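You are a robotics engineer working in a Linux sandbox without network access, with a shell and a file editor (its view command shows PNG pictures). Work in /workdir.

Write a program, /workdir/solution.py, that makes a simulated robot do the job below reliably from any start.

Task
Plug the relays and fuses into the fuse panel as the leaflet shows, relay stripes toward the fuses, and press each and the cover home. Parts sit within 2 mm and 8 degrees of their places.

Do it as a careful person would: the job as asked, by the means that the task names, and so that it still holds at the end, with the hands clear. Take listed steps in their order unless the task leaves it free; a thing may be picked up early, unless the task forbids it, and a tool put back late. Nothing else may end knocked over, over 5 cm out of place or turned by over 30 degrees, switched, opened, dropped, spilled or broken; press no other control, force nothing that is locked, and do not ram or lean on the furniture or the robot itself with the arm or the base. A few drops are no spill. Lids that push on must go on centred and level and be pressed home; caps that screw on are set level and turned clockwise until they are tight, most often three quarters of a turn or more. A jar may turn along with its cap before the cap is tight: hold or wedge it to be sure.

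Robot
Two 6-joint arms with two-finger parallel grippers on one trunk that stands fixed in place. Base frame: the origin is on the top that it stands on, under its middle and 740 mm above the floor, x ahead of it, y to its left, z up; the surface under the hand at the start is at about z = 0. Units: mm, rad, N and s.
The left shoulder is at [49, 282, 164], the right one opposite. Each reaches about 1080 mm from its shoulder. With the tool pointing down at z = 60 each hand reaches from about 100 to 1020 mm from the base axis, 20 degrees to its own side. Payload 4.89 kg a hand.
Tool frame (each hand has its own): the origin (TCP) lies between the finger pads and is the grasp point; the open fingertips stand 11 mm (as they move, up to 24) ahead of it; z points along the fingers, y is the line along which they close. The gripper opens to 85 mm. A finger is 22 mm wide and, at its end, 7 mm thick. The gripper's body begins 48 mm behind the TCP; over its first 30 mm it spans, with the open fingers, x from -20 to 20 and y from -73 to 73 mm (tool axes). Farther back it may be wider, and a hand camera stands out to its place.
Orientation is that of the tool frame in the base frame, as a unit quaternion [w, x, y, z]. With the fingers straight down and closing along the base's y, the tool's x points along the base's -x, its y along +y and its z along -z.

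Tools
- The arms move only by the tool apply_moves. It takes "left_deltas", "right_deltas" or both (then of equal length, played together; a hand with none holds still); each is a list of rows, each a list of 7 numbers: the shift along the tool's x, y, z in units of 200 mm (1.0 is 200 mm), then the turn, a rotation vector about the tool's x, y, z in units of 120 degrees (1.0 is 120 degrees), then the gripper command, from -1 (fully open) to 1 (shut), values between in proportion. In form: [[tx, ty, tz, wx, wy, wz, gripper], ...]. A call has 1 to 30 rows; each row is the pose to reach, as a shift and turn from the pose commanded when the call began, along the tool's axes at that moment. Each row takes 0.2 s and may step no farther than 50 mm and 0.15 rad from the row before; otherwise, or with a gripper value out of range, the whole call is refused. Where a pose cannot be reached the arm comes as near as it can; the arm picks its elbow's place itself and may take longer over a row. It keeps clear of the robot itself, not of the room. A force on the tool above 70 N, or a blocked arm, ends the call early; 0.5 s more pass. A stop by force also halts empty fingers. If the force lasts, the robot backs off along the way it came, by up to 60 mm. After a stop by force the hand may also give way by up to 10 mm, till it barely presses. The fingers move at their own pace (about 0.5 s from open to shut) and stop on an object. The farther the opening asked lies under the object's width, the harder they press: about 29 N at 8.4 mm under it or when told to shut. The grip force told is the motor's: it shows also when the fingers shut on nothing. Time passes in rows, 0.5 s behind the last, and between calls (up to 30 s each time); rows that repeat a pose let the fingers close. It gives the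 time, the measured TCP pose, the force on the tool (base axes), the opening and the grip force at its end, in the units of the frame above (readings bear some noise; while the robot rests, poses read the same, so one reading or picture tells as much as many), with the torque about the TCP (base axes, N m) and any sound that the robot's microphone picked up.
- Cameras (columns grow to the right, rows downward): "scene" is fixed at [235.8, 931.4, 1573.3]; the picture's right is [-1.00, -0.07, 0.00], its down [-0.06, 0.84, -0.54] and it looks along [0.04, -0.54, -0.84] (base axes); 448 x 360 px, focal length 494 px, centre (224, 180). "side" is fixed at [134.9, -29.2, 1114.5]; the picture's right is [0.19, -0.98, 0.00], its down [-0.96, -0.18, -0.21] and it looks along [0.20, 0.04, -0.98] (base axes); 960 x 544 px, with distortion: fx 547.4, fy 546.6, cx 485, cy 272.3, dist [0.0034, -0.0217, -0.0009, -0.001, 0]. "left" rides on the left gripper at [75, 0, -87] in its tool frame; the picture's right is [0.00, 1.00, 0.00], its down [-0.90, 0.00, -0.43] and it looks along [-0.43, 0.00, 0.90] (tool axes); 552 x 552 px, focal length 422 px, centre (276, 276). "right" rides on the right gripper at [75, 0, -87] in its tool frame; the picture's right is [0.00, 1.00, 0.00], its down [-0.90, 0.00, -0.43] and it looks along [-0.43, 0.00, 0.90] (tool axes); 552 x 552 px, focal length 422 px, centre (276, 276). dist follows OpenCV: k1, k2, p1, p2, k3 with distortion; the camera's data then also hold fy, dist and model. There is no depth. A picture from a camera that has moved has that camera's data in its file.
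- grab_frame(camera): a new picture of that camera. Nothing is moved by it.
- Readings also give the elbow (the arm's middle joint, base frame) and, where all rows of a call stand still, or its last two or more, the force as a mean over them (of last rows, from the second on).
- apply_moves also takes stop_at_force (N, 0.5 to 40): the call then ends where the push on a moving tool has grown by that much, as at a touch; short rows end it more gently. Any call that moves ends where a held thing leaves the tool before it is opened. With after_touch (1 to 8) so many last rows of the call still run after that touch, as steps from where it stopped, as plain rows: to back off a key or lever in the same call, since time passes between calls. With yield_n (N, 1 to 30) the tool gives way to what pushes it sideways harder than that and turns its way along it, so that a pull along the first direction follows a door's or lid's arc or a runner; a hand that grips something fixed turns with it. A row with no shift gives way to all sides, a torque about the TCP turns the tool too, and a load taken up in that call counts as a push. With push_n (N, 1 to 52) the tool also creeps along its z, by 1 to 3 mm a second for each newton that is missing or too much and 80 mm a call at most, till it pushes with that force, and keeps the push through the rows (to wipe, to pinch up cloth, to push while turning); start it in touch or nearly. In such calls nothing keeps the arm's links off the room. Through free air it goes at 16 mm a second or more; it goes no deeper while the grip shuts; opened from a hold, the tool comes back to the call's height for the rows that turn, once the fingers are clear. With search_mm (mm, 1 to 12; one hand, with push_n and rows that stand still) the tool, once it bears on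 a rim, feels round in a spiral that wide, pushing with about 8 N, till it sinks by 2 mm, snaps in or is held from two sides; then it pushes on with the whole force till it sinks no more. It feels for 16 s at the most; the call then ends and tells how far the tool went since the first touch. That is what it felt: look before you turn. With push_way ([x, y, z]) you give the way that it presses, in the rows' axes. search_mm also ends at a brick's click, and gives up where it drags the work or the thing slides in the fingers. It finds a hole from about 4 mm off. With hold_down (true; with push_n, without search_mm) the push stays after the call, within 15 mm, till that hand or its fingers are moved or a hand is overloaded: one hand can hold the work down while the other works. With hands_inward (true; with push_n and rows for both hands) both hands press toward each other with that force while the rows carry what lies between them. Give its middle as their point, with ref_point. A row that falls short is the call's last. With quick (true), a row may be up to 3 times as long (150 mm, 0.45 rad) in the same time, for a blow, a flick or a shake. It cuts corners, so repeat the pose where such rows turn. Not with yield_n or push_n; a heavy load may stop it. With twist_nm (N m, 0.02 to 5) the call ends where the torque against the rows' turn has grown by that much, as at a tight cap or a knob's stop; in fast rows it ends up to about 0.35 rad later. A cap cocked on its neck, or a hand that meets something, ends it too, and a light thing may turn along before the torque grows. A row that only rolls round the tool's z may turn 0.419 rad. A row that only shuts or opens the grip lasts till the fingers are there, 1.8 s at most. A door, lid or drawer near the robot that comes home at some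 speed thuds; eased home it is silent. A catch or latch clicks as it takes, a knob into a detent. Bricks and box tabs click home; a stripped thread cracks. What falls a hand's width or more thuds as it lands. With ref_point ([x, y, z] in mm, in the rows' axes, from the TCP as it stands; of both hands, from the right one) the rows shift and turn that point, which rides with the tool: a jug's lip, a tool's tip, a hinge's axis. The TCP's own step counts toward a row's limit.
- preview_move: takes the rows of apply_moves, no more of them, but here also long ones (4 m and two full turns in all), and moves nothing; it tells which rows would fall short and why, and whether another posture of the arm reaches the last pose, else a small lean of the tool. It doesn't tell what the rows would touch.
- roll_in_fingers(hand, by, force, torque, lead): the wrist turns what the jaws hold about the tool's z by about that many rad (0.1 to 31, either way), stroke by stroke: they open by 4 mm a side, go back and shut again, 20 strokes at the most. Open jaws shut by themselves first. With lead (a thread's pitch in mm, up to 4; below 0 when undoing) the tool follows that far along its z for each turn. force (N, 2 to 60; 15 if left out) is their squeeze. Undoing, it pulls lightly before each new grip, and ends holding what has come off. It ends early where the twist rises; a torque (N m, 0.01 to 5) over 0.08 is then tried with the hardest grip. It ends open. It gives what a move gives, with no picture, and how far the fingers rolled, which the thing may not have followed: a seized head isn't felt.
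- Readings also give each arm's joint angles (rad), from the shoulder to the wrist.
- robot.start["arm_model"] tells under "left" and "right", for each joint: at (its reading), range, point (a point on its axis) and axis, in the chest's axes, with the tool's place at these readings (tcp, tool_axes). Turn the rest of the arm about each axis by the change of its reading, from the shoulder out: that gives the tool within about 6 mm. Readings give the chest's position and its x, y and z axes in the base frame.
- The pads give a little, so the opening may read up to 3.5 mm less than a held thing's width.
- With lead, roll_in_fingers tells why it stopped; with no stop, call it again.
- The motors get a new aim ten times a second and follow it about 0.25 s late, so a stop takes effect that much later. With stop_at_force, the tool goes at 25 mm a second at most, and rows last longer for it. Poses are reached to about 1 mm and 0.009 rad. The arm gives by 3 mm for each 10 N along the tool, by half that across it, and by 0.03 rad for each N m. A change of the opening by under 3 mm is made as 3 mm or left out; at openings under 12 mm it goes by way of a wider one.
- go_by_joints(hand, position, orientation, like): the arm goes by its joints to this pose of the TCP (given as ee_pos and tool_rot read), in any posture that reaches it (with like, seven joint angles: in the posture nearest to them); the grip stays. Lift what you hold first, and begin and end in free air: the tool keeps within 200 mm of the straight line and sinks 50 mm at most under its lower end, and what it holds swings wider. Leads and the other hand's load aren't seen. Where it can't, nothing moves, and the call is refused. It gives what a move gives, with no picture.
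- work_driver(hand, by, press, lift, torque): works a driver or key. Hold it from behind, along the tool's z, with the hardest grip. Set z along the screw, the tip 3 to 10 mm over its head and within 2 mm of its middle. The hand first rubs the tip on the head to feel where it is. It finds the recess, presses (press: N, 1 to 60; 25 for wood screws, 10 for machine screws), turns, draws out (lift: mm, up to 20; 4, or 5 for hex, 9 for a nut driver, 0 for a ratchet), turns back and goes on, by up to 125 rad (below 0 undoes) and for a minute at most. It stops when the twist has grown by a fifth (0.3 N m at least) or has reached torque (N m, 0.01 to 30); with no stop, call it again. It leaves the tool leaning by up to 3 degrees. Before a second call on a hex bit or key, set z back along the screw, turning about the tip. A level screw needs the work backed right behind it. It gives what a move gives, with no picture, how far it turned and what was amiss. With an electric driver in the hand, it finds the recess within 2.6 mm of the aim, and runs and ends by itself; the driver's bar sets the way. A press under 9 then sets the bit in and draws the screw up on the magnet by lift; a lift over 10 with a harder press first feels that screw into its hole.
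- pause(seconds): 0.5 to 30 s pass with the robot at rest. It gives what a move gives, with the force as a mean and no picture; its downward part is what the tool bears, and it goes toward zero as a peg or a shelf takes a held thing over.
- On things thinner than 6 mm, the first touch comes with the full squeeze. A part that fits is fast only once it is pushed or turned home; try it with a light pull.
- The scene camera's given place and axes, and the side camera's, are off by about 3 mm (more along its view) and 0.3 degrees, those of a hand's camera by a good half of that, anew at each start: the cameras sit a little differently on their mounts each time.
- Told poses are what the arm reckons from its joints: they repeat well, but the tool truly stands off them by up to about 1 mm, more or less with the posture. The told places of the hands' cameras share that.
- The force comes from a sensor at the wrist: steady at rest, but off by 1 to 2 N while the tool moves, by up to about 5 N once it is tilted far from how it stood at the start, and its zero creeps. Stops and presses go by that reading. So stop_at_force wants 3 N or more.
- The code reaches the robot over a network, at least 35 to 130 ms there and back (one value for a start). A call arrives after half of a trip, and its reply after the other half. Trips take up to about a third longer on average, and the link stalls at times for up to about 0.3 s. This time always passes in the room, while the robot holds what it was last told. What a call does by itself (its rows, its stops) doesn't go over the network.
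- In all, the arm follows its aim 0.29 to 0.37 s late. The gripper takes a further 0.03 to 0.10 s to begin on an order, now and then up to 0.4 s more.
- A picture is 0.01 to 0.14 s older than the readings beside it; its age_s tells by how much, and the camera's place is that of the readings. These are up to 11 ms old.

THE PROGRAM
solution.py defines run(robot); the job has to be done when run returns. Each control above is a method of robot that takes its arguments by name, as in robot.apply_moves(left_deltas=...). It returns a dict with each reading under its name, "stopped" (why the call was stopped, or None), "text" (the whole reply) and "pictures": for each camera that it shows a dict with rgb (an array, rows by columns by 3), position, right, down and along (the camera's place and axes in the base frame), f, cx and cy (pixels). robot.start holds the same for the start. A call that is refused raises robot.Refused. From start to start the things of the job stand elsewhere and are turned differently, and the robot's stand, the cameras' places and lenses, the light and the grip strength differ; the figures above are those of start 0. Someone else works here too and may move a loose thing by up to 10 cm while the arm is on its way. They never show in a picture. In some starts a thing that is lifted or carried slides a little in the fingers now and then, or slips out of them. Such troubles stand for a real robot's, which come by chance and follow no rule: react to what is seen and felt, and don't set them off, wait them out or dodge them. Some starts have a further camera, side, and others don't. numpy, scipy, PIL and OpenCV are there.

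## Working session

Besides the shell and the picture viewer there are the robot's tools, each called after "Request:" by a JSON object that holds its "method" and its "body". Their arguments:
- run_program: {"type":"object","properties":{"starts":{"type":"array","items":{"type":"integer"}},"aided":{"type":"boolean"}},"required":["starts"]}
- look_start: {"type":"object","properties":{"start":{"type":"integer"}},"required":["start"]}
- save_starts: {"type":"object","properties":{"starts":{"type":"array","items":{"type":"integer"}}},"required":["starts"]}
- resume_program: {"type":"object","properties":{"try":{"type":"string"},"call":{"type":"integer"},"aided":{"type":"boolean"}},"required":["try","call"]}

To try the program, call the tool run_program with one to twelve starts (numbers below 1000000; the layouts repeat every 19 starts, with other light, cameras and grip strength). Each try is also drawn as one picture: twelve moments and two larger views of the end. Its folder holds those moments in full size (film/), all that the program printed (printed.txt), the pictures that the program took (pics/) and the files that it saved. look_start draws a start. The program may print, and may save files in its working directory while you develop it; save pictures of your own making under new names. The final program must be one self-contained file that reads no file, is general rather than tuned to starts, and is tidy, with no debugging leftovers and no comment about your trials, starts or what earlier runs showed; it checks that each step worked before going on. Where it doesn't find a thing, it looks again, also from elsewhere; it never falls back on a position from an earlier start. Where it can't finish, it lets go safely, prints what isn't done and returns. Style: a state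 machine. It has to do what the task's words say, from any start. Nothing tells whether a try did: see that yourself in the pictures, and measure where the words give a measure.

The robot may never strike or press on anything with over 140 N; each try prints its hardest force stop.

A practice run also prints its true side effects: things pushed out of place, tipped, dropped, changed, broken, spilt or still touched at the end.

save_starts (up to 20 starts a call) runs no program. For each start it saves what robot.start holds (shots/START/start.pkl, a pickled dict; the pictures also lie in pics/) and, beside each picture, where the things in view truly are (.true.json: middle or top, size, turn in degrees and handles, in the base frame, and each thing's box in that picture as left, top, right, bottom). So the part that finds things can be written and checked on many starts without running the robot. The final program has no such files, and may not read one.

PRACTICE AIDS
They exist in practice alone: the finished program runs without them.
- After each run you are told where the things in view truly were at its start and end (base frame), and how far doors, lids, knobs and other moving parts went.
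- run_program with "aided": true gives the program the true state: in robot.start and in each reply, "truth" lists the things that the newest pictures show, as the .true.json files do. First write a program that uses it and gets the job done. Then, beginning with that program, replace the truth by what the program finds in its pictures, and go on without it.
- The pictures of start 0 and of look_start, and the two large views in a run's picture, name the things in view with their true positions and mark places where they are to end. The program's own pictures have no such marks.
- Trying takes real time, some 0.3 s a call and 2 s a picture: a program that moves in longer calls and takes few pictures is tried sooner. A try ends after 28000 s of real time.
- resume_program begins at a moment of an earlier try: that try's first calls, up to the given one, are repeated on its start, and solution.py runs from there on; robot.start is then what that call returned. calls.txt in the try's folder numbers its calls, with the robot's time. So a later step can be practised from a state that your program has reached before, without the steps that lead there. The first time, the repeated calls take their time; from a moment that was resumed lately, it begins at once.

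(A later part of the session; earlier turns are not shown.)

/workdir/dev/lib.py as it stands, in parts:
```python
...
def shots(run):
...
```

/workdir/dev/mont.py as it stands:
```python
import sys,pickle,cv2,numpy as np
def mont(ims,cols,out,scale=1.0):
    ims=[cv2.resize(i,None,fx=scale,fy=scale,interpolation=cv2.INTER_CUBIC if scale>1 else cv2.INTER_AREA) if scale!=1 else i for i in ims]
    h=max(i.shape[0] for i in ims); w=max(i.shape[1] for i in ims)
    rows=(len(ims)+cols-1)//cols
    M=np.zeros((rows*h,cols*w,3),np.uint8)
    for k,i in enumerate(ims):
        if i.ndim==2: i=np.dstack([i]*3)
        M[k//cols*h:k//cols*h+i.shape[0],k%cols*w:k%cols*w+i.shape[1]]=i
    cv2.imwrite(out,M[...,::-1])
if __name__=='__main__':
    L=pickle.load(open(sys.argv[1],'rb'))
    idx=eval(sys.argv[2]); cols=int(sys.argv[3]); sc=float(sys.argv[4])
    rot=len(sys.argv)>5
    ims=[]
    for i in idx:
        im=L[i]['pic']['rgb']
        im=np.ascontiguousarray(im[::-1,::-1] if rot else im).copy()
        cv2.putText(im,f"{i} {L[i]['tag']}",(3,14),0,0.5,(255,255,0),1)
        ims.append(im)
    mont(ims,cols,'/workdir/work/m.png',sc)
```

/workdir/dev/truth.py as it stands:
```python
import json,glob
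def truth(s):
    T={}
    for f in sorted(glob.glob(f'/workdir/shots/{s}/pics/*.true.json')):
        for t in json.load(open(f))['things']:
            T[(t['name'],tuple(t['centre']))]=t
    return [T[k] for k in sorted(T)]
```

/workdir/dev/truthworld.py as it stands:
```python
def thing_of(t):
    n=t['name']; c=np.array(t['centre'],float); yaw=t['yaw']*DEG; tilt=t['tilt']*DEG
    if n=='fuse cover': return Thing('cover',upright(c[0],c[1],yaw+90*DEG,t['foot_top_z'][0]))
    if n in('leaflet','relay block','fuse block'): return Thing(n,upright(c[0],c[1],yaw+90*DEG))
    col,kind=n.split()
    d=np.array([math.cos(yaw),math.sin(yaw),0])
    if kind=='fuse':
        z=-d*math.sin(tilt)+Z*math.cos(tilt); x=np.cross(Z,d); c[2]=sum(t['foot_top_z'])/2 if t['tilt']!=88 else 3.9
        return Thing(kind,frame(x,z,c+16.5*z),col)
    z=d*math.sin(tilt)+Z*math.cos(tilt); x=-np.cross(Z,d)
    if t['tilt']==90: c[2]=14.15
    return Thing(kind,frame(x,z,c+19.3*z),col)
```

```bash
cd /workdir; cat src/h_*.py src/i_*.py
```

```text
# --------------------------------------------------------------------------------------
# Planning how to take, carry and drag things
# --------------------------------------------------------------------------------------

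HOVER = 40.0
GRIP_WIDTH = {"fuse": 29.1, "relay": 28.0, "cover": 42.0}
# Points (across, up) on a side face that the pads should cover. A fuse is held by its lip.
GRIP_ZONE = {"fuse": grid(np.linspace(-4, 4, 7), (-0.5, -1.5, -2.5, -6, -10)),
             "relay": grid(np.linspace(-12, 12, 7), (-2, -5, -9, -13, -17, -22)),
             "cover": grid((-36, -22, -9, -3, 3, 9, 22, 36), (5, 10, 15, 20, 25))}
CLOSING_TURNS = {"fuse": [0], "relay": [0, 90], "cover": [0]}
ROLLS = {"fuse": [0, 180], "relay": [0, 90, 180, 270], "cover": [0, 180]}
STEEPEST_LEAN = 61 * DEG


@dataclass
class Move:
    """Takes a thing with the tool at grasp, in the thing's frame, and brings it to the goal."""
    arm: Arm
    grasp: np.ndarray
    opening: float
    goal: np.ndarray
    merit: float = 0.0
    plugs_in: bool = False


def finger_height(tools, gap):
    return placed(tools, finger_points(gap))[..., 2].min(axis=-1)


def upright_enough(tools):
    return -tools[..., 2, 2] > math.cos(STEEPEST_LEAN)


def grasps_of(kind, rests):
    """Tool poses in a thing's frame, and the share of its grip zone that the pads cover at each.

    Each rest is a pose of the thing and the height that the fingers must stay above there.
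    """
    zone, width = GRIP_ZONE[kind], GRIP_WIDTH[kind]
    zone, tip = np.c_[np.zeros(len(zone)), zone], fingertip(width)
    reach = np.abs(zone[:, 1]).max() / 2 + 6
    quarter, lean, flip, across = grid(CLOSING_TURNS[kind], range(0, 360, 5), (0, 180), np.linspace(-reach, reach, 7)).T
    sides = turn(Z, quarter * DEG)
    grasps = (sides @ shift(zone.mean(axis=0)) @ turn(X, lean * DEG) @ frame(Y, -Z) @ turn(Z, flip * DEG)
              @ shift(across[:, None] * X + (12 - tip) * Z))
    usable = np.all([upright_enough(pose @ grasps) for pose, _ in rests], axis=0)
    grasps, sides = grasps[usable], sides[usable]
    back = np.zeros(len(grasps))
    for pose, floor in rests:
        tools = pose @ grasps
        back = np.maximum(back, (floor - finger_height(tools, width)) / -tools[:, 2, 2])
    back = back + np.array([[0], [4], [8], [12], [16]])
    grasps = grasps @ shift(-back[..., None] * Z)
    pads = placed(inverse(grasps) @ sides, zone)
    holds = (ramp(PAD_HALF_WIDTH - np.abs(pads[..., 0]), -1, 1) * ramp(tip - pads[..., 2], -1, 1)).mean(axis=-1)
    return grasps.reshape(-1, 4, 4), holds.ravel()


class Planner:
    """Finds ways to handle one thing among the others."""

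    def __init__(self, thing, others, homes, rooms, failures):
        self.thing, self.others, self.homes, self.rooms, self.failures = thing, others, homes, rooms, failures
        self.kind, self.width, self.arms = thing.kind, GRIP_WIDTH[thing.kind], list(rooms)
        self.panel = next(other for other in others if other.kind == "panel")
        self.rest = (thing.pose, floor_under(thing.centre, others) + 1.5)

    def spare(self, arm, tools, opening):
        """The room that is left when the hand comes straight down to each of these poses."""
        room = self.rooms[arm]
        spare = room.clearance(arm.chain, tools, opening, on_table=True)
        for height in (HOVER, 12):
            free = spare > 0
            spare[free] = np.minimum(spare[free], room.clearance(arm.chain, raised(tools[free], height), opening))
        for failed_arm, failed in self.failures:
            if failed_arm is arm and len(tools):
                distance, angle = apart(failed, tools)
                spare[(distance < 20) & (angle < 0.2)] = -1
        return spare

    def picks(self, arm, pose, grasps, holds):
        """The merit of each grasp, below zero where it can't be taken, and the opening for it."""
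        tools = pose @ grasps
        merits, openings = np.full(len(tools), -1.0), np.zeros(len(tools))
        for play, bonus in ((16, 0.15), (9, 0.0)):
            opening = self.width + play
            spare = self.spare(arm, tools, opening)
            for height in (10, 20):
                fingers = placed(raised(tools, height), finger_points(opening))
                spare[SHAPES[self.kind][0].moved(pose).distance(fingers).min(axis=-1) < 2] = -1
            merit = np.where(spare > 1, holds + bonus + np.minimum(spare, 7) / 20, -1)
            openings[merit > merits], merits = opening, np.maximum(merit, merits)
        return merits, openings

    def plug_grasps(self, arm, rest, home):
        """The grasps of a resting thing with which an arm can also plug it in."""
        grasps, holds = grasps_of(self.kind, [rest, (home, PANEL_TOP + 2.5)])
        grasps, holds = grasps[holds > 0.4], holds[holds > 0.4]
        spare = self.spare(arm, home @ grasps, self.width + 9)
        return grasps[spare > 1], (holds + np.minimum(spare, 7) / 20)[spare > 1]

    def direct(self):
        """The best move that takes the thing straight to one of its homes, or None."""
        moves = []
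        for (rank, arm), home in itertools.product(enumerate(self.arms), self.homes[:2 * self.thing.facing_known]):
            grasps, holds = self.plug_grasps(arm, self.rest, home)
            merits, openings = self.picks(arm, self.thing.pose, grasps, holds)
            if (merits > 0).any():
                best = merits.argmax()
                moves.append(Move(arm, grasps[best], openings[best], home, merits[best] - 0.05 * rank, True))
        return max(moves, key=lambda move: move.merit, default=None)

    def free_places(self):
        """Places on the table with room around them, the handiest first."""
        places = grid(np.arange(90, 640, 30), np.arange(-540, 541, 30), [8])
        room = np.min([box.distance(places) for other in self.others for box in other.boxes()], axis=0)
        inside = -TABLE.moved(self.panel.pose).distance(places - 100 * Z)
        cost = length(places - self.panel.centre) + 0.5 * length(places - self.thing.centre) - 2 * np.minimum(room, 80)
        return places[np.argsort(cost)][((room > 45) & (inside > 80))[np.argsort(cost)]]

    def stagings(self, attitude, places):
        """Poses at these places from which the thing could be plugged in."""
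        x, y, yaw = np.array([(*place[:2], yaw * DEG) for place in places for yaw in range(0, 360, 30)]).T
        poses = at_rest(self.kind, attitude, x, y, yaw)
        usable = np.zeros(len(poses), bool)
        for arm, home in itertools.product(self.arms, self.homes):
            grasps, holds = self.plug_grasps(arm, (poses[0], 1.5), home)
            if len(grasps):
                usable |= self.spare(arm, poses @ grasps[holds.argmax()], self.width + 16) > 9
        return poses[usable]

    def handy_picks(self, arm, rests):
        """A few good moves of different attitude that only take the thing up."""
        grasps, holds = grasps_of(self.kind, rests)
        grasps, holds = grasps[holds > 0.25], holds[holds > 0.25]
        merits, openings = self.picks(arm, rests[0][0], grasps, holds - 0.5 * (1 + (rests[0][0] @ grasps)[:, 2, 2]))
        moves = []
        while len(moves) < 6 and (merits > 0).any():
            best = merits.argmax()
            moves.append(Move(arm, grasps[best], openings[best], None, merits[best]))
            merits[apart(grasps[best], grasps)[1] < 0.25] = -1
        return moves

    def fetch(self):
        """A move that lays the thing down where it can be taken for plugging in, or None."""
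        tilt, height = LYING[self.kind]
        attitudes = [(tilt @ turn(Z, roll * DEG), height) for roll in ROLLS[self.kind]]
        attitudes.sort(key=lambda attitude: -attitude[0][2, :3] @ self.thing.pose[2, :3])
        places = self.free_places()
        for attitude in attitudes:
            rests = [self.rest, (at_rest(self.kind, attitude, 0, 0, 0), 1.5)]
            moves = [move for arm in self.arms for move in self.handy_picks(arm, rests)]
            moves.sort(key=lambda move: -move.merit)
            for first in range(0, len(places) if moves else 0, 40):
                goals = self.stagings(attitude, places[first:first + 40])
                for move in moves:
                    free = self.spare(move.arm, goals @ move.grasp, self.width + 16) > 6
                    if free.any():
                        move.goal = goals[free][0]
                        return move
        return None

    def slides(self):
        """Shifts over the table that meet nothing, those that leave most room beside the thing first."""
        thing = self.thing
        boxes = POST + [box for other in self.others for box in other.boxes()]
        bearing, distance = grid(np.arange(0, 360, 10) * DEG, (20, 35, 60, 100, 160)).T
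        slides = distance[:, None] * turn(Z, bearing)[:, :3, 0]

        def gaps(points):
            return np.min([box.distance(points).min(axis=-1) for box in boxes], axis=0)

        points = placed(thing.pose, outline_points(self.kind)[::2])
        passing = gaps(points + np.linspace(0, 1, 15)[:, None, None, None] * slides[:, None])
        rubbing = np.maximum(np.minimum(passing[0], 2) - passing.min(axis=0), 0)
        across = thing.pose[:3, :2].T[np.abs(thing.pose[2, :2]).argmin()]
        beside = placed(upright(*thing.centre[:2], heading(across), thing.centre[2]), grid((-26, 26), (-11, 11), [0]))
        inward = length(thing.centre - self.panel.centre) - length(thing.centre + slides - self.panel.centre)
        merits = (np.minimum(gaps(beside + slides[:, None]), 18) + 0.3 * np.minimum(passing[-1], 20)
                  + 0.05 * inward - 0.05 * distance - 8 * rubbing)
        merits[TABLE.moved(self.panel.pose).distance((thing.centre + slides) * (1, 1, 0) - 100 * Z) > -50] = -np.inf
        chosen = []
        while len(chosen) < 10 and merits.max() > -15:
            chosen.append(slides[merits.argmax()])
            merits[length(slides - chosen[-1]) < 0.4 * length(chosen[-1])] = -np.inf
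        return chosen

    def drag(self):
        """A move that slides the thing under the shut fingertips, if it can to where it can be taken; or None."""
        thing = self.thing
        top = thing.centre + (60 - entry_depth(thing.boxes()[0], thing.centre + 60 * Z, -Z)) * Z
        lean, bearing, spin = grid((0, 18, 36, 52), range(0, 360, 30), range(0, 360, 45)).T * DEG
        tools = turn(Z, bearing) @ turn(Y, lean) @ turn(Z, spin - bearing) @ FINGERS_DOWN
        tips = placed(tools, finger_points(0))
        lowest = np.exp(tips[..., 2].min(axis=-1, keepdims=True) - tips[..., 2])[..., None]
        tools = shift(top - np.sum(tips * lowest, axis=1) / lowest.sum(axis=1)) @ tools
        starts = {arm: self.spare(arm, raised(tools, 2), 0) for arm in self.arms}
        fallback = None
        for slide, arm in itertools.product(self.slides(), self.arms):
            spare = starts[arm].copy()
            for share in (1, 0.66, 0.33):
                free = spare > 1
                spare[free] = np.minimum(spare[free], self.spare(arm, shift(share * slide + 2 * Z) @ tools[free], 0))
            if spare.max() > 1:
                best = np.where(spare > 1, np.minimum(spare, 6) - 20 * lean, -np.inf).argmax()
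                move = Move(arm, inverse(thing.pose) @ tools[best], 0.0, shift(slide) @ thing.pose)
                rest = (shift(0.9 * slide) @ thing.pose, self.rest[1])
                if any(self.handy_picks(taker, [rest]) for taker in self.arms):
                    return move
                fallback = fallback or move
        return fallback


# --------------------------------------------------------------------------------------
# Both arms among the things on the table
# --------------------------------------------------------------------------------------

SELF_MARGINS = (55.0, 30.0, 12.0)
# What is kept clear of until the table has been seen, and the layer that no route enters.
UNKNOWN_TABLE = [Box.spanning((400, -350, 0), (900, 400, 275)), Box.spanning((-100, -700, 0), (900, 700, 50))]
UNKNOWN_WALL = Box.spanning((640, -2000, 0), (1200, 2000, 2000))
LOW_LAYER = Box.spanning((-2000, -2000, 0), (2000, 2000, 30))
NEXT_TABLES = [Box.spanning((x, side * 1160 - 500, -PANEL_TOP), (600, side * 1160 + 500, top))
               for side in (-1, 1) for x, top in ((-600, 50), (170, 280))]


class Rig:
    """Moves the arms about without touching anything, and takes pictures."""

    def __init__(self, robot):
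        self.robot = robot
        self.arms = [Arm(robot, "left"), Arm(robot, "right")]
        self.things, self.keep_out = [], list(UNKNOWN_TABLE)
        self.table_colours = {}

    def other(self, arm):
        return self.arms[1 - self.arms.index(arm)]

    def room(self, arm, margin, things=None, postures=PARKINGS):
        other = self.other(arm)
        boxes = [box for thing in (self.things if things is None else things) for box in thing.boxes()]
        return Room(self.keep_out + boxes,
                    [np.vstack([other.chain.foot(), other.chain.whole(q, WIDE_OPEN)]) for q in postures], margin)

    def route(self, arm, goal, posture, margin, load=None):
        room = self.room(arm, margin, postures=[posture])
        room.boxes.append(LOW_LAYER)
        return room.route(arm.chain, arm.aim, goal, max(arm.opening, arm.gap), load)

    def park(self, arm, parkings=PARKINGS):
        for margin, q in itertools.product(SELF_MARGINS, parkings):
            path = self.route(arm, arm.chain.tool(q), self.other(arm).joints, margin)
            if path is not None:
                arm.opening = WIDE_OPEN if arm.gap > 60 else arm.opening
                return arm.follow(path)
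        return False

    def go(self, arm, goal, load=None):
        """Brings the tool to a pose, with the other arm parked out of its way."""
        other = self.other(arm)
        self.arms = [arm, other]
        parkings = sorted(PARKINGS, key=lambda q: length(q - other.joints))
        for margin, q in itertools.product(SELF_MARGINS, parkings):
            path = self.route(arm, goal, q, margin, load)
            if path is not None and (length(q - other.joints) < 0.1 or self.park(other, [q])):
                return arm.follow(path)
        return False

    def shoot(self, arm):
        """A shot of a hand's camera, and where the robot was when it was taken."""
        other = self.other(arm)
        spheres = np.vstack([arm.chain.foot(), other.chain.foot(), other.chain.whole(other.joints, other.gap),
                             *arm.chain.spheres(arm.joints, arm.gap)[:2]])
        return self.robot.grab_frame(camera=arm.name)["pictures"][arm.name], arm.gap, spheres

    def picture(self, arm, hidden_by, exposure=None):
        shot, gap, spheres = exposure or self.shoot(arm)
        picture = Picture(shot, self.table_colours[arm.name], arm.camera_error, gap, spheres)
        picture.hide(hidden_by)
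        return picture

    def sight(self, arm, tools, points, things):
        """For each tool pose, which of the points its camera would see."""
        cameras = tools @ CAMERA_ON_TOOL
        own = np.concatenate(arm.chain.spheres(arm.chain.solve(tools)[0], WIDE_OPEN)[:3], axis=-2)
        fixed = np.vstack([arm.chain.foot(), self.other(arm).chain.foot()])
        seen = in_frame(cameras, points)
        for row, eye, spheres in zip(seen, origin_of(cameras), own):
            row &= ~blocked(eye, points, np.vstack([spheres, fixed]))
            for box in POST + [box for thing in things for box in thing.boxes()]:
                row &= entry_depth(box, eye, points - eye) > 1
        return seen

    def open_views(self, arm, tools, margin):
        room = self.room(arm, margin)
        room.boxes.append(LOW_LAYER)
        return tools[room.clearance(arm.chain, tools, WIDE_OPEN) > 8]

    def look(self, target, direction, distance, hidden_by, earlier=(), arms=None):
        """A picture of a point from about that direction and distance, unlike the earlier ones; or None."""
        tools = np.concatenate([view_poses(target, distance + more, np.array([8, 24, 40, 54]) * DEG,
                                           np.arange(0, 360, 20) * DEG) for more in (0, 70)])
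        near = [thing for thing in hidden_by if min(box.distance(target) for box in thing.boxes()) < 150]
        points = target + grid((-12, 0, 12), (-12, 0, 12), [4])
        offers = []
        for margin, (rank, arm) in itertools.product(SELF_MARGINS[:2], enumerate(arms or self.arms)):
            views = self.open_views(arm, tools, margin)
            if len(views):
                rays = origin_of(views @ CAMERA_ON_TOOL) - target
                travel = np.abs(arm.chain.solve(views)[0] - arm.joints).max(axis=-1)
                merits = (3 * unit(rays) @ direction + 3 * self.sight(arm, views, points, near).mean(axis=-1)
                          - 0.08 * travel - length(rays) / 300 - 0.1 * rank + margin / 100)
                for picture in earlier:
                    merits -= 1.5 * ramp(unit(rays) @ unit(picture.eye - target), 0.88, 0.97)
                offers += [(merits[index], arm, views[index]) for index in np.argsort(-merits)[:3]]
        for _, arm, view in sorted(offers, key=lambda offer: -offer[0])[:4]:
            arm.opening = WIDE_OPEN
            if self.go(arm, view):
                return self.picture(arm, hidden_by)
        return None

    def scan(self, hidden_by):
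        """Pictures that cover the table, each time from other places."""
        cells = grid(np.arange(-60, 720, 40), np.arange(-620, 661, 40), [10])
        worth = np.where((np.abs(cells[:, 1]) < 480) & (cells[:, 0] < 600), 1, 0.35)
        seen, exposures = np.zeros(len(cells)), []
        for arm in list(self.arms):
            arm.opening = WIDE_OPEN
            targets = grid((80, 230, 380, 530), arm.chain.side * np.array([0, 160, 320, 480]), [0])
            targets[:, :2] += RANDOM.uniform(-30, 30, 2)
            bearings = (np.arange(8) + RANDOM.uniform()) * 45 * DEG
            views = np.concatenate([view_poses(target, 430, [0, 22 * DEG], bearings) for target in targets])
            views = self.open_views(arm, views, SELF_MARGINS[0])
            sights = self.sight(arm, views, cells, []) & (arm.chain.side * cells[:, 1] > -60)
            for _ in range(7):
                gains = sights @ (worth * 0.35 ** seen)
                best = np.argmax(gains / (3 + np.abs(arm.chain.solve(views)[0] - arm.joints).max(axis=-1)))
                if self.go(arm, views[best]):
                    exposures.append((arm, self.shoot(arm)))
                    seen += sights[best]
                sights[best] = False
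        for arm in self.arms:
            if arm.name not in self.table_colours:
                self.table_colours[arm.name] = table_colour([shot for by, (shot, _, _) in exposures if by is arm])
        return [self.picture(arm, hidden_by, exposure) for arm, exposure in exposures]
```

```bash
cd /workdir; cat src/j_*.py; cat dev/trace.py dev/show.sh dev/pics.py
```

```text
# --------------------------------------------------------------------------------------
# The job
# --------------------------------------------------------------------------------------

LEAST_EVIDENCE = {"fuse": 0.6, "relay": 0.5, "cover": 0.5}
# Where the pins are tried, relative to the socket, when they don't go in at first.
PECKS = [(0, 0), (0, 1.4), (0, -1.4), (1.4, 0), (-1.4, 0), (0, 2.8), (0, -2.8), (1.4, 1.8), (-1.4, -1.8),
         (-1.4, 1.8), (1.4, -1.8), (0, 4.2), (0, -4.2)]
MOST_SURVEYS, MOST_TRIES = 12, 16


class State(enum.Enum):
    START = enum.auto()
    FIND_PANEL = enum.auto()
    MEASURE_PANEL = enum.auto()
    SURVEY = enum.auto()
    LOCATE = enum.auto()
    PLAN = enum.auto()
    APPROACH = enum.auto()
    DRAG = enum.auto()
    PICK = enum.auto()
    CARRY = enum.auto()
    SET_DOWN = enum.auto()
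    PLUG_IN = enum.auto()
    PRESS = enum.auto()
    FINISH = enum.auto()
    DONE = enum.auto()


class Job:
    """The state machine: each state is the method of its name, which returns the next state."""

    def __init__(self, robot):
        self.rig = Rig(robot)
        self.steps = STEPS + [("cover", "", 0)]
        self.fixed, self.panels = [], {}
        self.pictures, self.phantoms, self.failures = [], [], []
        self.part = self.move = None
        self.surveys = self.tries = 0

    def run(self):
        state = State.START
        while state is not State.DONE:
            state = getattr(self, state.name.lower())()

    # What is known

    @property
    def others(self):
        return [thing for thing in self.rig.things if thing is not self.part]

    def home(self, arm):
        """Where the step's part belongs, as this arm reckons its own poses."""
        kind, _, socket = self.steps[0]
        return self.panels[arm] @ home_on_panel(kind, socket)

    def holding(self):
        return -5 < self.move.arm.gap - GRIP_WIDTH[self.part.kind] < 2.5

    def take_stock(self, pictures):
        """Finds the blocks and all that is still loose."""
        things = list(self.fixed)
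        blocks = ["relay block", "fuse block"]
        for picture in pictures:
            picture.hide(things)
        view = TopView(pictures)
        things += choose([found for kind in blocks for found in find_large(kind, view, things)], blocks, 0.45)
        for picture in pictures:
            picture.hide(things)
        view = TopView(pictures)
        candidates = [(score - 0.1 * sum(length(thing.centre - place) < 15 for place in self.phantoms), thing)
                      for kind, colour in sorted({step[:2] for step in self.steps})
                      for score, thing in find_loose(kind, colour, view, things)]
        self.rig.things = things + choose(candidates, [f"{colour} {kind}".strip() for kind, colour, _ in self.steps], 0.3)
        self.part = None

    # States

    def start(self):
        """Lifts both hands well above the table and draws them back."""
        for arm in self.rig.arms:
            arm.line(raised(arm.aim, max(390 - arm.aim[2, 3], 10)))
        for arm in self.rig.arms:
            self.rig.park(arm)
        self.rig.keep_out.append(UNKNOWN_WALL)
        return State.FIND_PANEL

    def find_panel(self):
        self.surveys += 1
        if self.surveys > MOST_SURVEYS:
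            return State.FINISH
        pictures = self.rig.scan([])
        leaflet = find_leaflet(pictures)
        for picture in pictures:
            picture.hide([leaflet])
        panels = choose(find_large("panel", TopView(pictures), [leaflet]), ["panel"], 0.5)
        if not panels:
            return State.FIND_PANEL
        self.fixed = [panels[0], leaflet]
        self.rig.keep_out = [WALL.moved(leaflet.pose)] + [box.moved(panels[0].pose) for box in NEXT_TABLES]
        self.take_stock(pictures)
        return State.MEASURE_PANEL

    def measure_panel(self):
        """Each hand sights the slots from several sides, which also tells how its camera sits."""
        panel = self.fixed[0]
        for arm in list(self.rig.arms):
            pictures = []
            for y, lean in ((0, (-0.2, 0)), (-60, (0, 0.45)), (0, (0.45, 0)), (60, (0, -0.45))):
                target = placed(panel.pose, y * Y[None])[0]
                picture = self.rig.look(target, unit(np.r_[lean, 1]), 230, [], pictures, [arm])
                pictures += [picture] if picture else []
            measured = measure_panel(pictures, panel.pose)
            if measured is None:
                return State.FIND_PANEL
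            self.panels[arm], arm.camera_error = measured
        panel.pose = between(*self.panels.values(), 0.5)
        return State.LOCATE

    def survey(self):
        self.surveys += 1
        if self.surveys > MOST_SURVEYS:
            return State.FINISH
        self.take_stock(self.rig.scan(self.fixed))
        return State.LOCATE

    def locate(self):
        """Looks closely at a part for the present step, and at what lies around it."""
        self.tries += 1
        if self.tries > MOST_TRIES:
            return State.FINISH
        kind, colour, _ = self.steps[0]
        if self.part is None:
            loose = [thing for thing in self.rig.things
                     if (thing.kind, thing.colour) == (kind, colour) and thing not in self.fixed]
            if not loose:
                return State.SURVEY
            self.part = loose[0]
        part, others = self.part, self.others
        found, evidence, self.pictures = part, 0.0, []
        for number in range(4):
            side = {"relay": found.pose[:3, 2], "fuse": 0.6 * found.pose[:3, 2], "cover": -X}[kind]
            picture = self.rig.look(found.centre, unit(1.1 * Z + side * (number > 0)), 260 if kind == "cover" else 180,
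                                    others, self.pictures)
            if picture is None:
                break
            self.pictures.append(picture)
            found, evidence = examine(found, self.pictures, others)
            if evidence < LEAST_EVIDENCE[kind] - 0.2 or number and found.facing_known:
                break
        if evidence < LEAST_EVIDENCE[kind] or intrudes(found, self.fixed):
            return self.search_nearby()
        part.pose, part.facing_known = found.pose, found.facing_known
        self.refit_neighbours()
        return State.PLAN

    def search_nearby(self):
        """Looks for the missing part in the newest pictures; failing that, all over the table."""
        part, others = self.part, self.others
        self.phantoms.append(part.centre)
        candidates = find_loose(part.kind, part.colour, TopView(self.pictures), others) if self.pictures else []
        found = choose([(score, thing) for score, thing in candidates if length(thing.centre - part.centre) > 8],
                       [part.name], LEAST_EVIDENCE[part.kind])
        if not found:
            return State.SURVEY
        part.pose = found[0].pose
        return State.LOCATE

    def refit_neighbours(self):
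        for thing in self.others:
            if thing not in self.fixed and min(box.distance(self.part.centre) for box in thing.boxes()) < 70:
                for picture in self.pictures:
                    picture.hide([other for other in self.rig.things if other is not thing])
                pose, evidence = refit(thing, self.pictures)
                if evidence > 0.55:
                    thing.pose = pose

    def plan(self):
        """Chooses between taking the part straight home, laying it down elsewhere first, and dragging it free."""
        home = self.home(self.rig.arms[0])
        homes = [home, home @ turn(Z, math.pi)][:2 if self.part.kind == "fuse" else 1]
        wide, fair, tight = SELF_MARGINS
        ways = [(Planner.direct, wide), (Planner.fetch, wide), (Planner.direct, fair), (Planner.fetch, fair),
                (Planner.drag, wide), (Planner.drag, fair),
                (Planner.direct, tight), (Planner.fetch, tight), (Planner.drag, tight)]
        for way, margin in ways:
            rooms = {arm: self.rig.room(arm, margin, self.others) for arm in self.rig.arms}
            self.move = way(Planner(self.part, self.others, homes, rooms, self.failures))
            if self.move:
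                if self.move.plugs_in:
                    self.move.goal = self.home(self.move.arm) @ inverse(home) @ self.move.goal
                return State.APPROACH
        self.failures = []
        return State.SURVEY

    def give_up_pose(self, tool):
        self.failures.append((self.move.arm, tool))
        self.tries += 1

    def approach(self):
        """Brings the hand over the part and checks that it is still there."""
        arm, part = self.move.arm, self.part
        if self.tries > MOST_TRIES:
            return State.FINISH
        if not self.rig.go(arm, raised(part.pose @ self.move.grasp, HOVER)):
            self.give_up_pose(part.pose @ self.move.grasp)
            return State.PLAN
        picture = self.rig.picture(arm, self.others)
        if picture.shows(part.boxes()[0].corners()[None], 45).mean() > 0.4:
            pose, evidence = refit(part, [picture])
            if evidence < LEAST_EVIDENCE[part.kind] - 0.12 or apart(pose, part.pose)[0] > 5:
                return State.LOCATE
            part.pose = between(part.pose, pose, 0.5)
        arm.grip(self.move.opening)
        return State.PICK if self.move.opening else State.DRAG

    def drag(self):
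        """Presses lightly on the part's top with shut fingers and slides it."""
        arm, tool = self.move.arm, self.part.pose @ self.move.grasp
        slide = origin_of(self.move.goal) - origin_of(self.part.pose)
        arm.line(raised(tool, 10), stop_at_force=5)
        touched = not arm.line(raised(tool, -6), step=1.5, stop_at_force=3.5)
        if touched and apart(tool, arm.pose)[0] < 8:
            start = arm.pose
            arm.line(shift(slide) @ start, step=4, push_n=5, push_way=(-start[2, :3]).tolist())
            self.part.pose = shift(0.9 * (origin_of(arm.pose) - origin_of(start)) * (1, 1, 0)) @ self.part.pose
        else:
            self.give_up_pose(tool)
        arm.line(raised(arm.pose, HOVER + 5))
        return State.LOCATE

    def pick(self):
        move, arm = self.move, self.move.arm
        tool = self.part.pose @ move.grasp
        arm.line(raised(tool, HOVER - 5))
        arm.line(tool, step=5, rest=2, stop_at_force=6)
        if apart(tool, arm.pose)[0] < 3.5:
            if arm.reply["stopped"]:
                arm.line(raised(arm.pose, 2))
            # The jaws centre and square the part; what is off within their plane stays.
            off = inverse(tool) @ arm.pose
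            move.grasp = nudged(move.grasp, np.r_[origin_of(off), turn_vector(off)] * (1, 0, 1, 0, 1, 0))
            arm.grip(0.0)
            if self.holding():
                arm.line(raised(arm.aim, HOVER), step=14)
                self.rig.things = self.others
                return State.CARRY
            arm.grip(move.opening)
        self.give_up_pose(tool)
        arm.line(raised(arm.pose, HOVER + 5))
        return State.LOCATE

    def carry(self):
        move, arm = self.move, self.move.arm
        load = placed(inverse(move.grasp), outline_points(self.part.kind))
        arrived = self.holding() and self.rig.go(arm, raised(move.goal @ move.grasp, HOVER), load)
        if not self.holding():
            return self.dropped()
        if not arrived:
            return self.take_back()
        self.check_grasp()
        return State.PLUG_IN if move.plugs_in else State.SET_DOWN

    def check_grasp(self):
        """Looks whether the part has slid in the fingers."""
        self.rig.picture(self.move.arm, [])

    def dropped(self):
        """Notes that the part has left the fingers and lies somewhere below them."""
        arm = self.move.arm
        self.part.pose = at_rest(self.part.kind, LYING[self.part.kind], *origin_of(arm.pose)[:2], 0.0)
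        self.rig.things = self.others + [self.part]
        arm.line(raised(arm.pose, HOVER))
        return State.SURVEY

    def take_back(self):
        """Turns the move into one that lays the part down where it was taken."""
        move = self.move
        if move.goal is self.part.pose:
            return State.FINISH
        self.give_up_pose(move.goal @ move.grasp)
        move.goal, move.plugs_in = self.part.pose, False
        return State.CARRY

    def let_go(self, pose):
        arm = self.move.arm
        arm.grip(GRIP_WIDTH[self.part.kind] + 9)
        self.part.pose = pose
        self.rig.things = self.others + [self.part]
        arm.line(raised(arm.pose, HOVER), step=14)

    def set_down(self):
        move, arm = self.move, self.move.arm
        tool = move.goal @ move.grasp
        if arm.line(raised(tool, 8), step=8, stop_at_force=6):
            arm.line(raised(tool, -4), step=1.5, stop_at_force=4)
        if not self.holding():
            return self.dropped()
        if arm.pose[2, 3] - tool[2, 3] > 7 and move.goal is not self.part.pose:
            arm.line(raised(tool, HOVER + 10))
            return self.take_back()
        self.let_go(move.goal)
        return State.LOCATE

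    def plug_in(self):
        """Lowers the pins into the socket, feeling around for it if they stand on the panel."""
        move, arm, kind = self.move, self.move.arm, self.part.kind
        entry = 9.0 if kind == "cover" else PIN_LENGTH

        def depth():
            return entry + move.goal[2, 3] - (arm.pose @ inverse(move.grasp))[2, 3]

        for peck in PECKS:
            tool = shift((*peck, 0)) @ move.goal @ move.grasp
            if depth() > -5:
                arm.line(raised(arm.pose, depth() + 5))
            arm.line(raised(tool, entry + 3), step=8, rest=2, stop_at_force=6)
            for least, force in ((-5, 8), (1.5, 8), (3, 13)):
                if least < depth() < 7:
                    arm.line(raised(arm.aim, depth() - entry - 0.5), step=1.5, stop_at_force=force)
            if not self.holding():
                return self.dropped()
            if depth() > 4.5:
                self.let_go(raised(move.goal, max(entry - depth(), 0)))
                return State.PRESS
        arm.line(raised(arm.pose, HOVER))
        return self.take_back()

    def press(self):
        """Presses the part home with shut fingers, and checks its height and its place."""
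        arm, part, home = self.move.arm, self.part, self.move.goal
        top = raised(home, SHAPES[part.kind][0].corners()[:, 2].max() + fingertip(0))
        tools = top @ turn(Z, np.arange(4) * 90 * DEG) @ FINGERS_DOWN
        tools = tools[np.argsort(np.abs(arm.chain.solve(tools)[0] - arm.joints).max(axis=-1))]
        tool = next((tool for tool in tools if self.rig.go(arm, raised(tool, HOVER))), None)
        if tool is None:
            return State.FINISH
        arm.grip(0.0)
        arm.line(raised(tool, 12))
        for force in (28, 40):
            arm.line(raised(tool, -16), step=2, stop_at_force=force)
            height = arm.pose[2, 3] - tool[2, 3]
            if height < 1.3:
                break
            arm.line(raised(arm.pose, 4))
        arm.line(raised(tool, HOVER + 20))
        arm.grip(WIDE_OPEN)
        part.pose = home
        pose, evidence = refit(part, [self.rig.picture(arm, self.others)])
        if not -3 < height < 1.3:
            return State.LOCATE
        self.fixed.append(part)
        self.steps, self.part, self.failures, self.tries = self.steps[1:], None, [], 0
        return State.LOCATE if self.steps else State.FINISH

    def finish(self):
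        """Clears the hands away and tells what isn't done."""
        for arm in self.rig.arms:
            self.rig.park(arm)
        missing = [f"{colour} {kind}".strip() for kind, colour, _ in self.steps]
        print("Not done: " + ", ".join(missing) if missing else "All parts and the cover are pressed home.")
        return State.DONE


def run(robot):
    Job(robot).run()


# ---- development tracing
import pickle, time, traceback
np.set_printoptions(precision=1,suppress=True,linewidth=200)
LOG=[]; SHOTS=[]; T0=time.time(); CUR={'state':'','calls':0,'truth':None}
def log(*a): LOG.append(' '.join(str(x) for x in a))
class Spy:
    def __init__(s,r): s.r=r; s.start=r.start; s.Refused=r.Refused
    def apply_moves(s,**k):
        r=s.r.apply_moves(**k); CUR['calls']+=1; CUR['time']=r['time']; h='left' if 'left_deltas' in k else 'right'
        j=CUR['job']; dep=''
        if CUR['state']=='PLUG_IN':
            a=j.move.arm; old=a.reply; a.reply=r; dep='off %s'%(origin_of(a.pose@inverse(j.move.grasp))-origin_of(j.move.goal)); a.reply=old
        heard=[l for l in r['text'].splitlines() if l.startswith('heard') or 'short' in l]
        if r['stopped'] or heard or (CUR['state']=='PLUG_IN' and k.get('stop_at_force',0)>7) or 'push_n' in k:
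            log('      #%d'%CUR['calls'],h[0],np.array(r[h+'_ee_pos']),'F',np.array(r[h+'_force']),'gap',r[h+'_finger_gap'],k.get('stop_at_force',k.get('push_n','')),('stop' if 'changed by' in str(r['stopped']) else str(r['stopped'])[:150]) if r['stopped'] else '',dep,*[x[:150] for x in heard])
        return r
    def grab_frame(s,camera):
        r=s.r.grab_frame(camera=camera); CUR['calls']+=1; CUR['truth']=r.get('truth'); return r
    def __getattr__(s,n): return getattr(s.r,n)
def wrap(cls,name,after):
    f=getattr(cls,name) if cls else globals()[name]
    def g(*a,**k):
        r=f(*a,**k); after(r,*a,**k); return r
    setattr(cls,name,g) if cls else globals().__setitem__(name,g)
def _shot(r,rig,arm):
    p=dict(r[0]); p['jpg']=cv2.imencode('.png',p.pop('rgb'))[1]; j=CUR['job']
    SHOTS.append(dict(state=CUR['state'],call=CUR['calls'],pic=p,gap=r[1],spheres=r[2],cam=arm.name,err=arm.camera_error,pose=arm.pose,truth=CUR['truth'],colour=rig.table_colours.get(arm.name),
        things=[(t.kind,t.pose,t.colour) for t in j.others],part=j.part and (j.part.kind,j.part.pose,j.part.colour),grasp=j.move and j.move.grasp,goal=j.move and j.move.goal))
wrap(Rig,'shoot',_shot)
wrap(Rig,'go',lambda r,rig,arm,goal,load=None: r or log('    go FAILED',arm.name,origin_of(goal),'at',origin_of(arm.pose)))
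wrap(None,'examine',lambda r,t,p,o: log('    examine pic',len(SHOTS)-1,r[0].centre,'z',(10*r[0].pose[:3,2]).round(),'ev %.2f'%r[1],r[0].facing_known))
wrap(None,'refit',lambda r,t,p: t is CUR['job'].part and log('    refit pic',len(SHOTS)-1,origin_of(r[0])-origin_of(t.pose),'%.1fdeg'%(apart(r[0],t.pose)[1]/DEG),'ev %.2f'%r[1]))
wrap(Job,'take_stock',lambda r,j,p: log('    stock',len(j.rig.things),[(t.name,*map(int,t.centre[:2])) for t in j.rig.things if t not in j.fixed] if j.surveys>1 else ''))
def run(robot):
    job=Job(Spy(robot)); CUR['job']=job; state=State.START; seq=''
    try:
        while state is not State.DONE:
            CUR['state']=state.name
            if state is State.APPROACH:
                m=job.move; log('    move',m.arm.name,'plug' if m.plugs_in else 'fetch' if m.opening else 'drag','lean %.0f'%(np.arccos(min(1,-(job.part.pose@m.grasp)[2,2]))/DEG),'open',m.opening,'merit %.2f'%m.merit,'to',origin_of(m.goal))
            log(state.name,len(STEPS)+1-len(job.steps),job.steps[0][:2] if job.steps and state is State.LOCATE else '','#%d t%.0f r%.0f'%(CUR['calls'],CUR.get('time',0),time.time()-T0))
            seq+={'SURVEY':'S','LOCATE':'l','DRAG':'D','SET_DOWN':'F','PLUG_IN':'i','PRESS':'p ','FIND_PANEL':'S '}.get(state.name,'')
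            if len(STEPS)+1-len(job.steps)>=STOP_AFTER: break
            state=getattr(job,state.name.lower())()
    except Exception:
        log(traceback.format_exc()); print(traceback.format_exc()[-600:])
    print(seq,'t%.0f r%.0f'%(CUR.get('time',0),time.time()-T0))
    open('log.txt','w').write('\n'.join(LOG)+'\n'); pickle.dump(SHOTS,open('shots.pkl','wb'))
STOP_AFTER=99
#!/bin/bash
# show.sh run step [max lines]
awk -v s="$2" '/^[A-Z_]+ [0-9]+ /{on=($2==s)} on' runs/$1/log.txt | grep -v -E "^(PLAN|APPROACH|PICK|CARRY) " | cut -c1-${W:-170} | sed 's/  */ /g' | sed -n "${3:-1,60}p"
exec(open('/workdir/dev/lib.py').read())
# pics.py size cols run:i,j,k ...   crops around the believed part
W=int(sys.argv[1]); ims=[]
for a in sys.argv[3:]:
    run,idx=a.split(':'); S,pic=shots(run)
    for i in eval(f'[{idx}]'):
        s=S[i]; p=pic(i,False); t=Thing(*s['part']) if s['part'] else None
        if s['state']=='CARRY': t.pose=s['pose']@inverse(s['grasp'])
        uv=p.project(t.centre[None])[0][0] if t and W<552 else np.array([276.,276]); uv=np.clip(uv,W/2,552-W/2)
        im=np.uint8(255*(cv2.getRectSubPix(p.rgb,(W,W),tuple(map(float,uv-0.5)))/255.)**0.75)
        if t: draw(im,p,t.boxes(),off=uv-W/2)
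        cv2.putText(im,f"{run[-2:]}:{i} {s['state']}",(2,12),0,0.4,(255,255,0)); ims.append(im)
mont(ims,int(sys.argv[2]),'work/m.png',1 if W<552 else 0.65)
```

```bash
cd /workdir; cat dev/lib.py; ls runs | tail -20; for s in 0 1 3 8; do grep -c . runs/015_start$s/log.txt; cat runs/015_start$s/printed.txt | head -5; done; df -h /workdir | tail -1
```

```text
import glob,sys,pickle,json,time
for _f in sorted(glob.glob('/workdir/src/[a-z]_*.py')): exec(compile(open(_f).read(),_f,'exec'))
sys.path.insert(0,'/workdir/dev')
from truth import truth
from mont import mont
np.set_printoptions(precision=2,suppress=True,linewidth=200)
def start_of(s): return pickle.load(open(f'/workdir/shots/{s}/start.pkl','rb'))
exec(open('/workdir/dev/truthworld.py').read())
def dataset(s):
    f=sorted(glob.glob(f'/workdir/runs/*_start{s}/data.pkl'))[-1]
    D=pickle.load(open(f,'rb'))
    for l in D['log']: l['pic']['rgb']=cv2.imdecode(l['pic'].pop('png'),1)
    D['truth']=[t for t in D['truth'] if t['name'].split()[-1] in('fuse','relay','cover','block','leaflet')]
    return D
def scatter(sets,xr,yr,size=560):
    im=np.full((size,size,3),255,np.uint8)
    f=lambda x,y:(int((x-xr[0])/(xr[1]-xr[0])*size),int((yr[1]-y)/(yr[1]-yr[0])*size))
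    st=0.1 if xr[1]-xr[0]<1.3 else 0.5
    for v in np.arange(-5,5,st):
        cv2.line(im,f(v,yr[0]),f(v,yr[1]),(225,)*3); cv2.line(im,f(xr[0],v),f(xr[1],v),(225,)*3)
        cv2.putText(im,'%.1f'%v,(f(v,0)[0],size-4),0,0.4,(0,0,0)); cv2.putText(im,'%.1f'%v,(2,f(0,v)[1]),0,0.4,(0,0,0))
    for c,P in sets:
        for x,y in P: cv2.circle(im,f(x,y),1,c,-1)
    return im
def load(s):
    D=dataset(s); ch={h:Chain(h,D['start']) for h in('left','right')}
    col={h:table_colour([l['pic'] for l in D['log'] if l['cam']==h and l['tag']=='survey']) for h in ch}
    def pic(i):
        l=D['log'][i]; h=l['cam']; o='left' if h=='right' else 'right'
        sp=np.vstack([ch[h].foot(),ch[o].foot(),ch[o].whole(l['q'][o],l['gap'][o]),*ch[h].spheres(l['q'][h],85)[:2]])
        return Picture(l['pic'],col[h],np.zeros(6),l['gap'][h],sp)
    D['pic']=pic; return D
def draw(im,p,boxes,c=(0,255,0),k=1,off=(0,0)):
    for b in boxes:
        uv,d=p.project(b.corners()); uv=((uv-off)*k-0.5)*16
        for i,j in itertools.combinations(range(8),2):
            if np.abs(CORNERS[i]-CORNERS[j]).sum()==2 and min(d[i],d[j])>5: cv2.line(im,np.int32(uv[i]),np.int32(uv[j]),c,1,cv2.LINE_AA,4)
    return im
COLS=dict(black=(0,0,0),blue=(40,80,220),white=(150,150,170),yellow=(200,190,0),green=(0,170,0),orange=(255,130,0),red=(220,0,0))
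def layout(things,title='',k=0.62):
    im=np.full((int(760*k),int(1200*k),3),255,np.uint8)
    f=lambda P:np.int32(np.c_[(600-P[:,1])*k,(660-P[:,0])*k]*16)
    for t in things:
        for b in t.boxes():
            cv2.polylines(im,[cv2.convexHull(f(b.corners()))],True,COLS.get(t.colour,(120,90,60)),1,cv2.LINE_AA,4)
    for c,r in(((60,420),78),((60,-420),78),((0,0),46)): cv2.circle(im,f(np.array([c]))[0],int(r*k*16),(90,90,90),1,cv2.LINE_AA,4)
    cv2.putText(im,title,(4,16),0,0.6,(0,0,0)); return im
def shots(run):
    S=pickle.load(open(f'/workdir/runs/{run}/shots.pkl','rb'))
    cols={s['cam']:s['colour'] for s in S if s['colour'] is not None}
    def pic(i,hide=True):
        s=S[i]; p=dict(s['pic']); p['rgb']=cv2.imdecode(p['jpg'],1)
        P=Picture(p,cols[s['cam']],s['err'],s['gap'],s['spheres'])
        if hide: P.hide([Thing(*t) for t in s['things']])
        return P
    return S,pic
010_start5
011_start0
011_start1
011_start10
011_start12
011_start13
011_start18
011_start2
011_start3
011_start4
011_start6
011_start8
011_start9
012_start7
013_start0
014_start0
015_start0
015_start1
015_start3
015_start8
313
All parts and the cover are pressed home.
S lip lllip lFlip lDlip lip lip lip lip lip lip lFlip lFlip lDlFlip lip  t1428 r676
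353
All parts and the cover are pressed home.
S lDlip lllDllDlip lip lDlFlip lip lFlip lip lip lip lip lFlip lip lip lip  t1563 r772
208
Not done: blue relay, white relay, yellow fuse, yellow fuse, green fuse, green fuse, orange fuse, orange fuse, red fuse, blue fuse, cover
S lFlip lip liFlip llSllllDllSlSllllllSl t1299 r748
172
Not done: black relay, black relay, blue relay, blue relay, white relay, yellow fuse, yellow fuse, green fuse, green fuse, orange fuse, orange fuse, red fuse, blue fuse, cover
S lDlSlDlDlDlDlDlDlDlDlDlDlDlDlDlDl t992 r533
/dev/vda        252G  2.9G   79G   4% /
```

```bash
cd /workdir; cat > /tmp/a.py <<'E'
exec(open('/workdir/dev/lib.py').read())
for run in ['015_start0','015_start1','015_start3','015_start8']:
    S,pic=shots(run)
    print(run,[i for i,s in enumerate(S) if s['state']=='CARRY'])
S,pic=shots('015_start3')
print(S[39]['truth'][:3]); print(S[39]['part'])
E
python3 /tmp/a.py; python3 dev/pics.py 280 5 "015_start3:39" "015_start0:26,32,37,44,48,52,56" 2>&1 | tail -3
```

```text
015_start0 [25, 34, 39, 43, 51, 57, 62, 67, 72, 77, 82, 87, 91, 96, 100, 108, 112, 117]
015_start1 [28, 50, 55, 63, 67, 72, 77, 81, 86, 91, 96, 101, 106, 110, 115, 120, 125]
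015_start3 [25, 29, 34, 39, 40, 44]
015_start8 []
[{'name': 'black relay', 'centre': [354.0, -14.0, 34.0], 'size': [28.0, 28.0, 38.0], 'yaw': -90.0, 'tilt': 0, 'foot_top_z': [15.0, 53.0]}, {'name': 'blue relay', 'centre': [354.0, -63.0, 74.0], 'size': [28.0, 28.0, 38.0], 'yaw': -90.0, 'tilt': 0, 'foot_top_z': [55.0, 93.0]}, {'name': 'black relay', 'centre': [354.0, -110.0, 34.0], 'size': [28.0, 28.0, 38.0], 'yaw': -90.0, 'tilt': 0, 'foot_top_z': [15.0, 53.0]}]
('relay', array([[ -0.62,   0.  ,   0.79, 228.78],
       [ -0.79,  -0.  ,  -0.62, -20.21],
       [  0.  ,  -1.  ,   0.  ,  14.  ],
       [  0.  ,   0.  ,   0.  ,   1.  ]]), 'blue')
```

```bash
cd /workdir; python3 dev/pics.py 280 6 "015_start3:25,29,34,39,40,44" "015_start0:25,34,39,43,51,57,62,67,72,77,82,117" 2>&1 | tail -3
```

```text
(no output)
```

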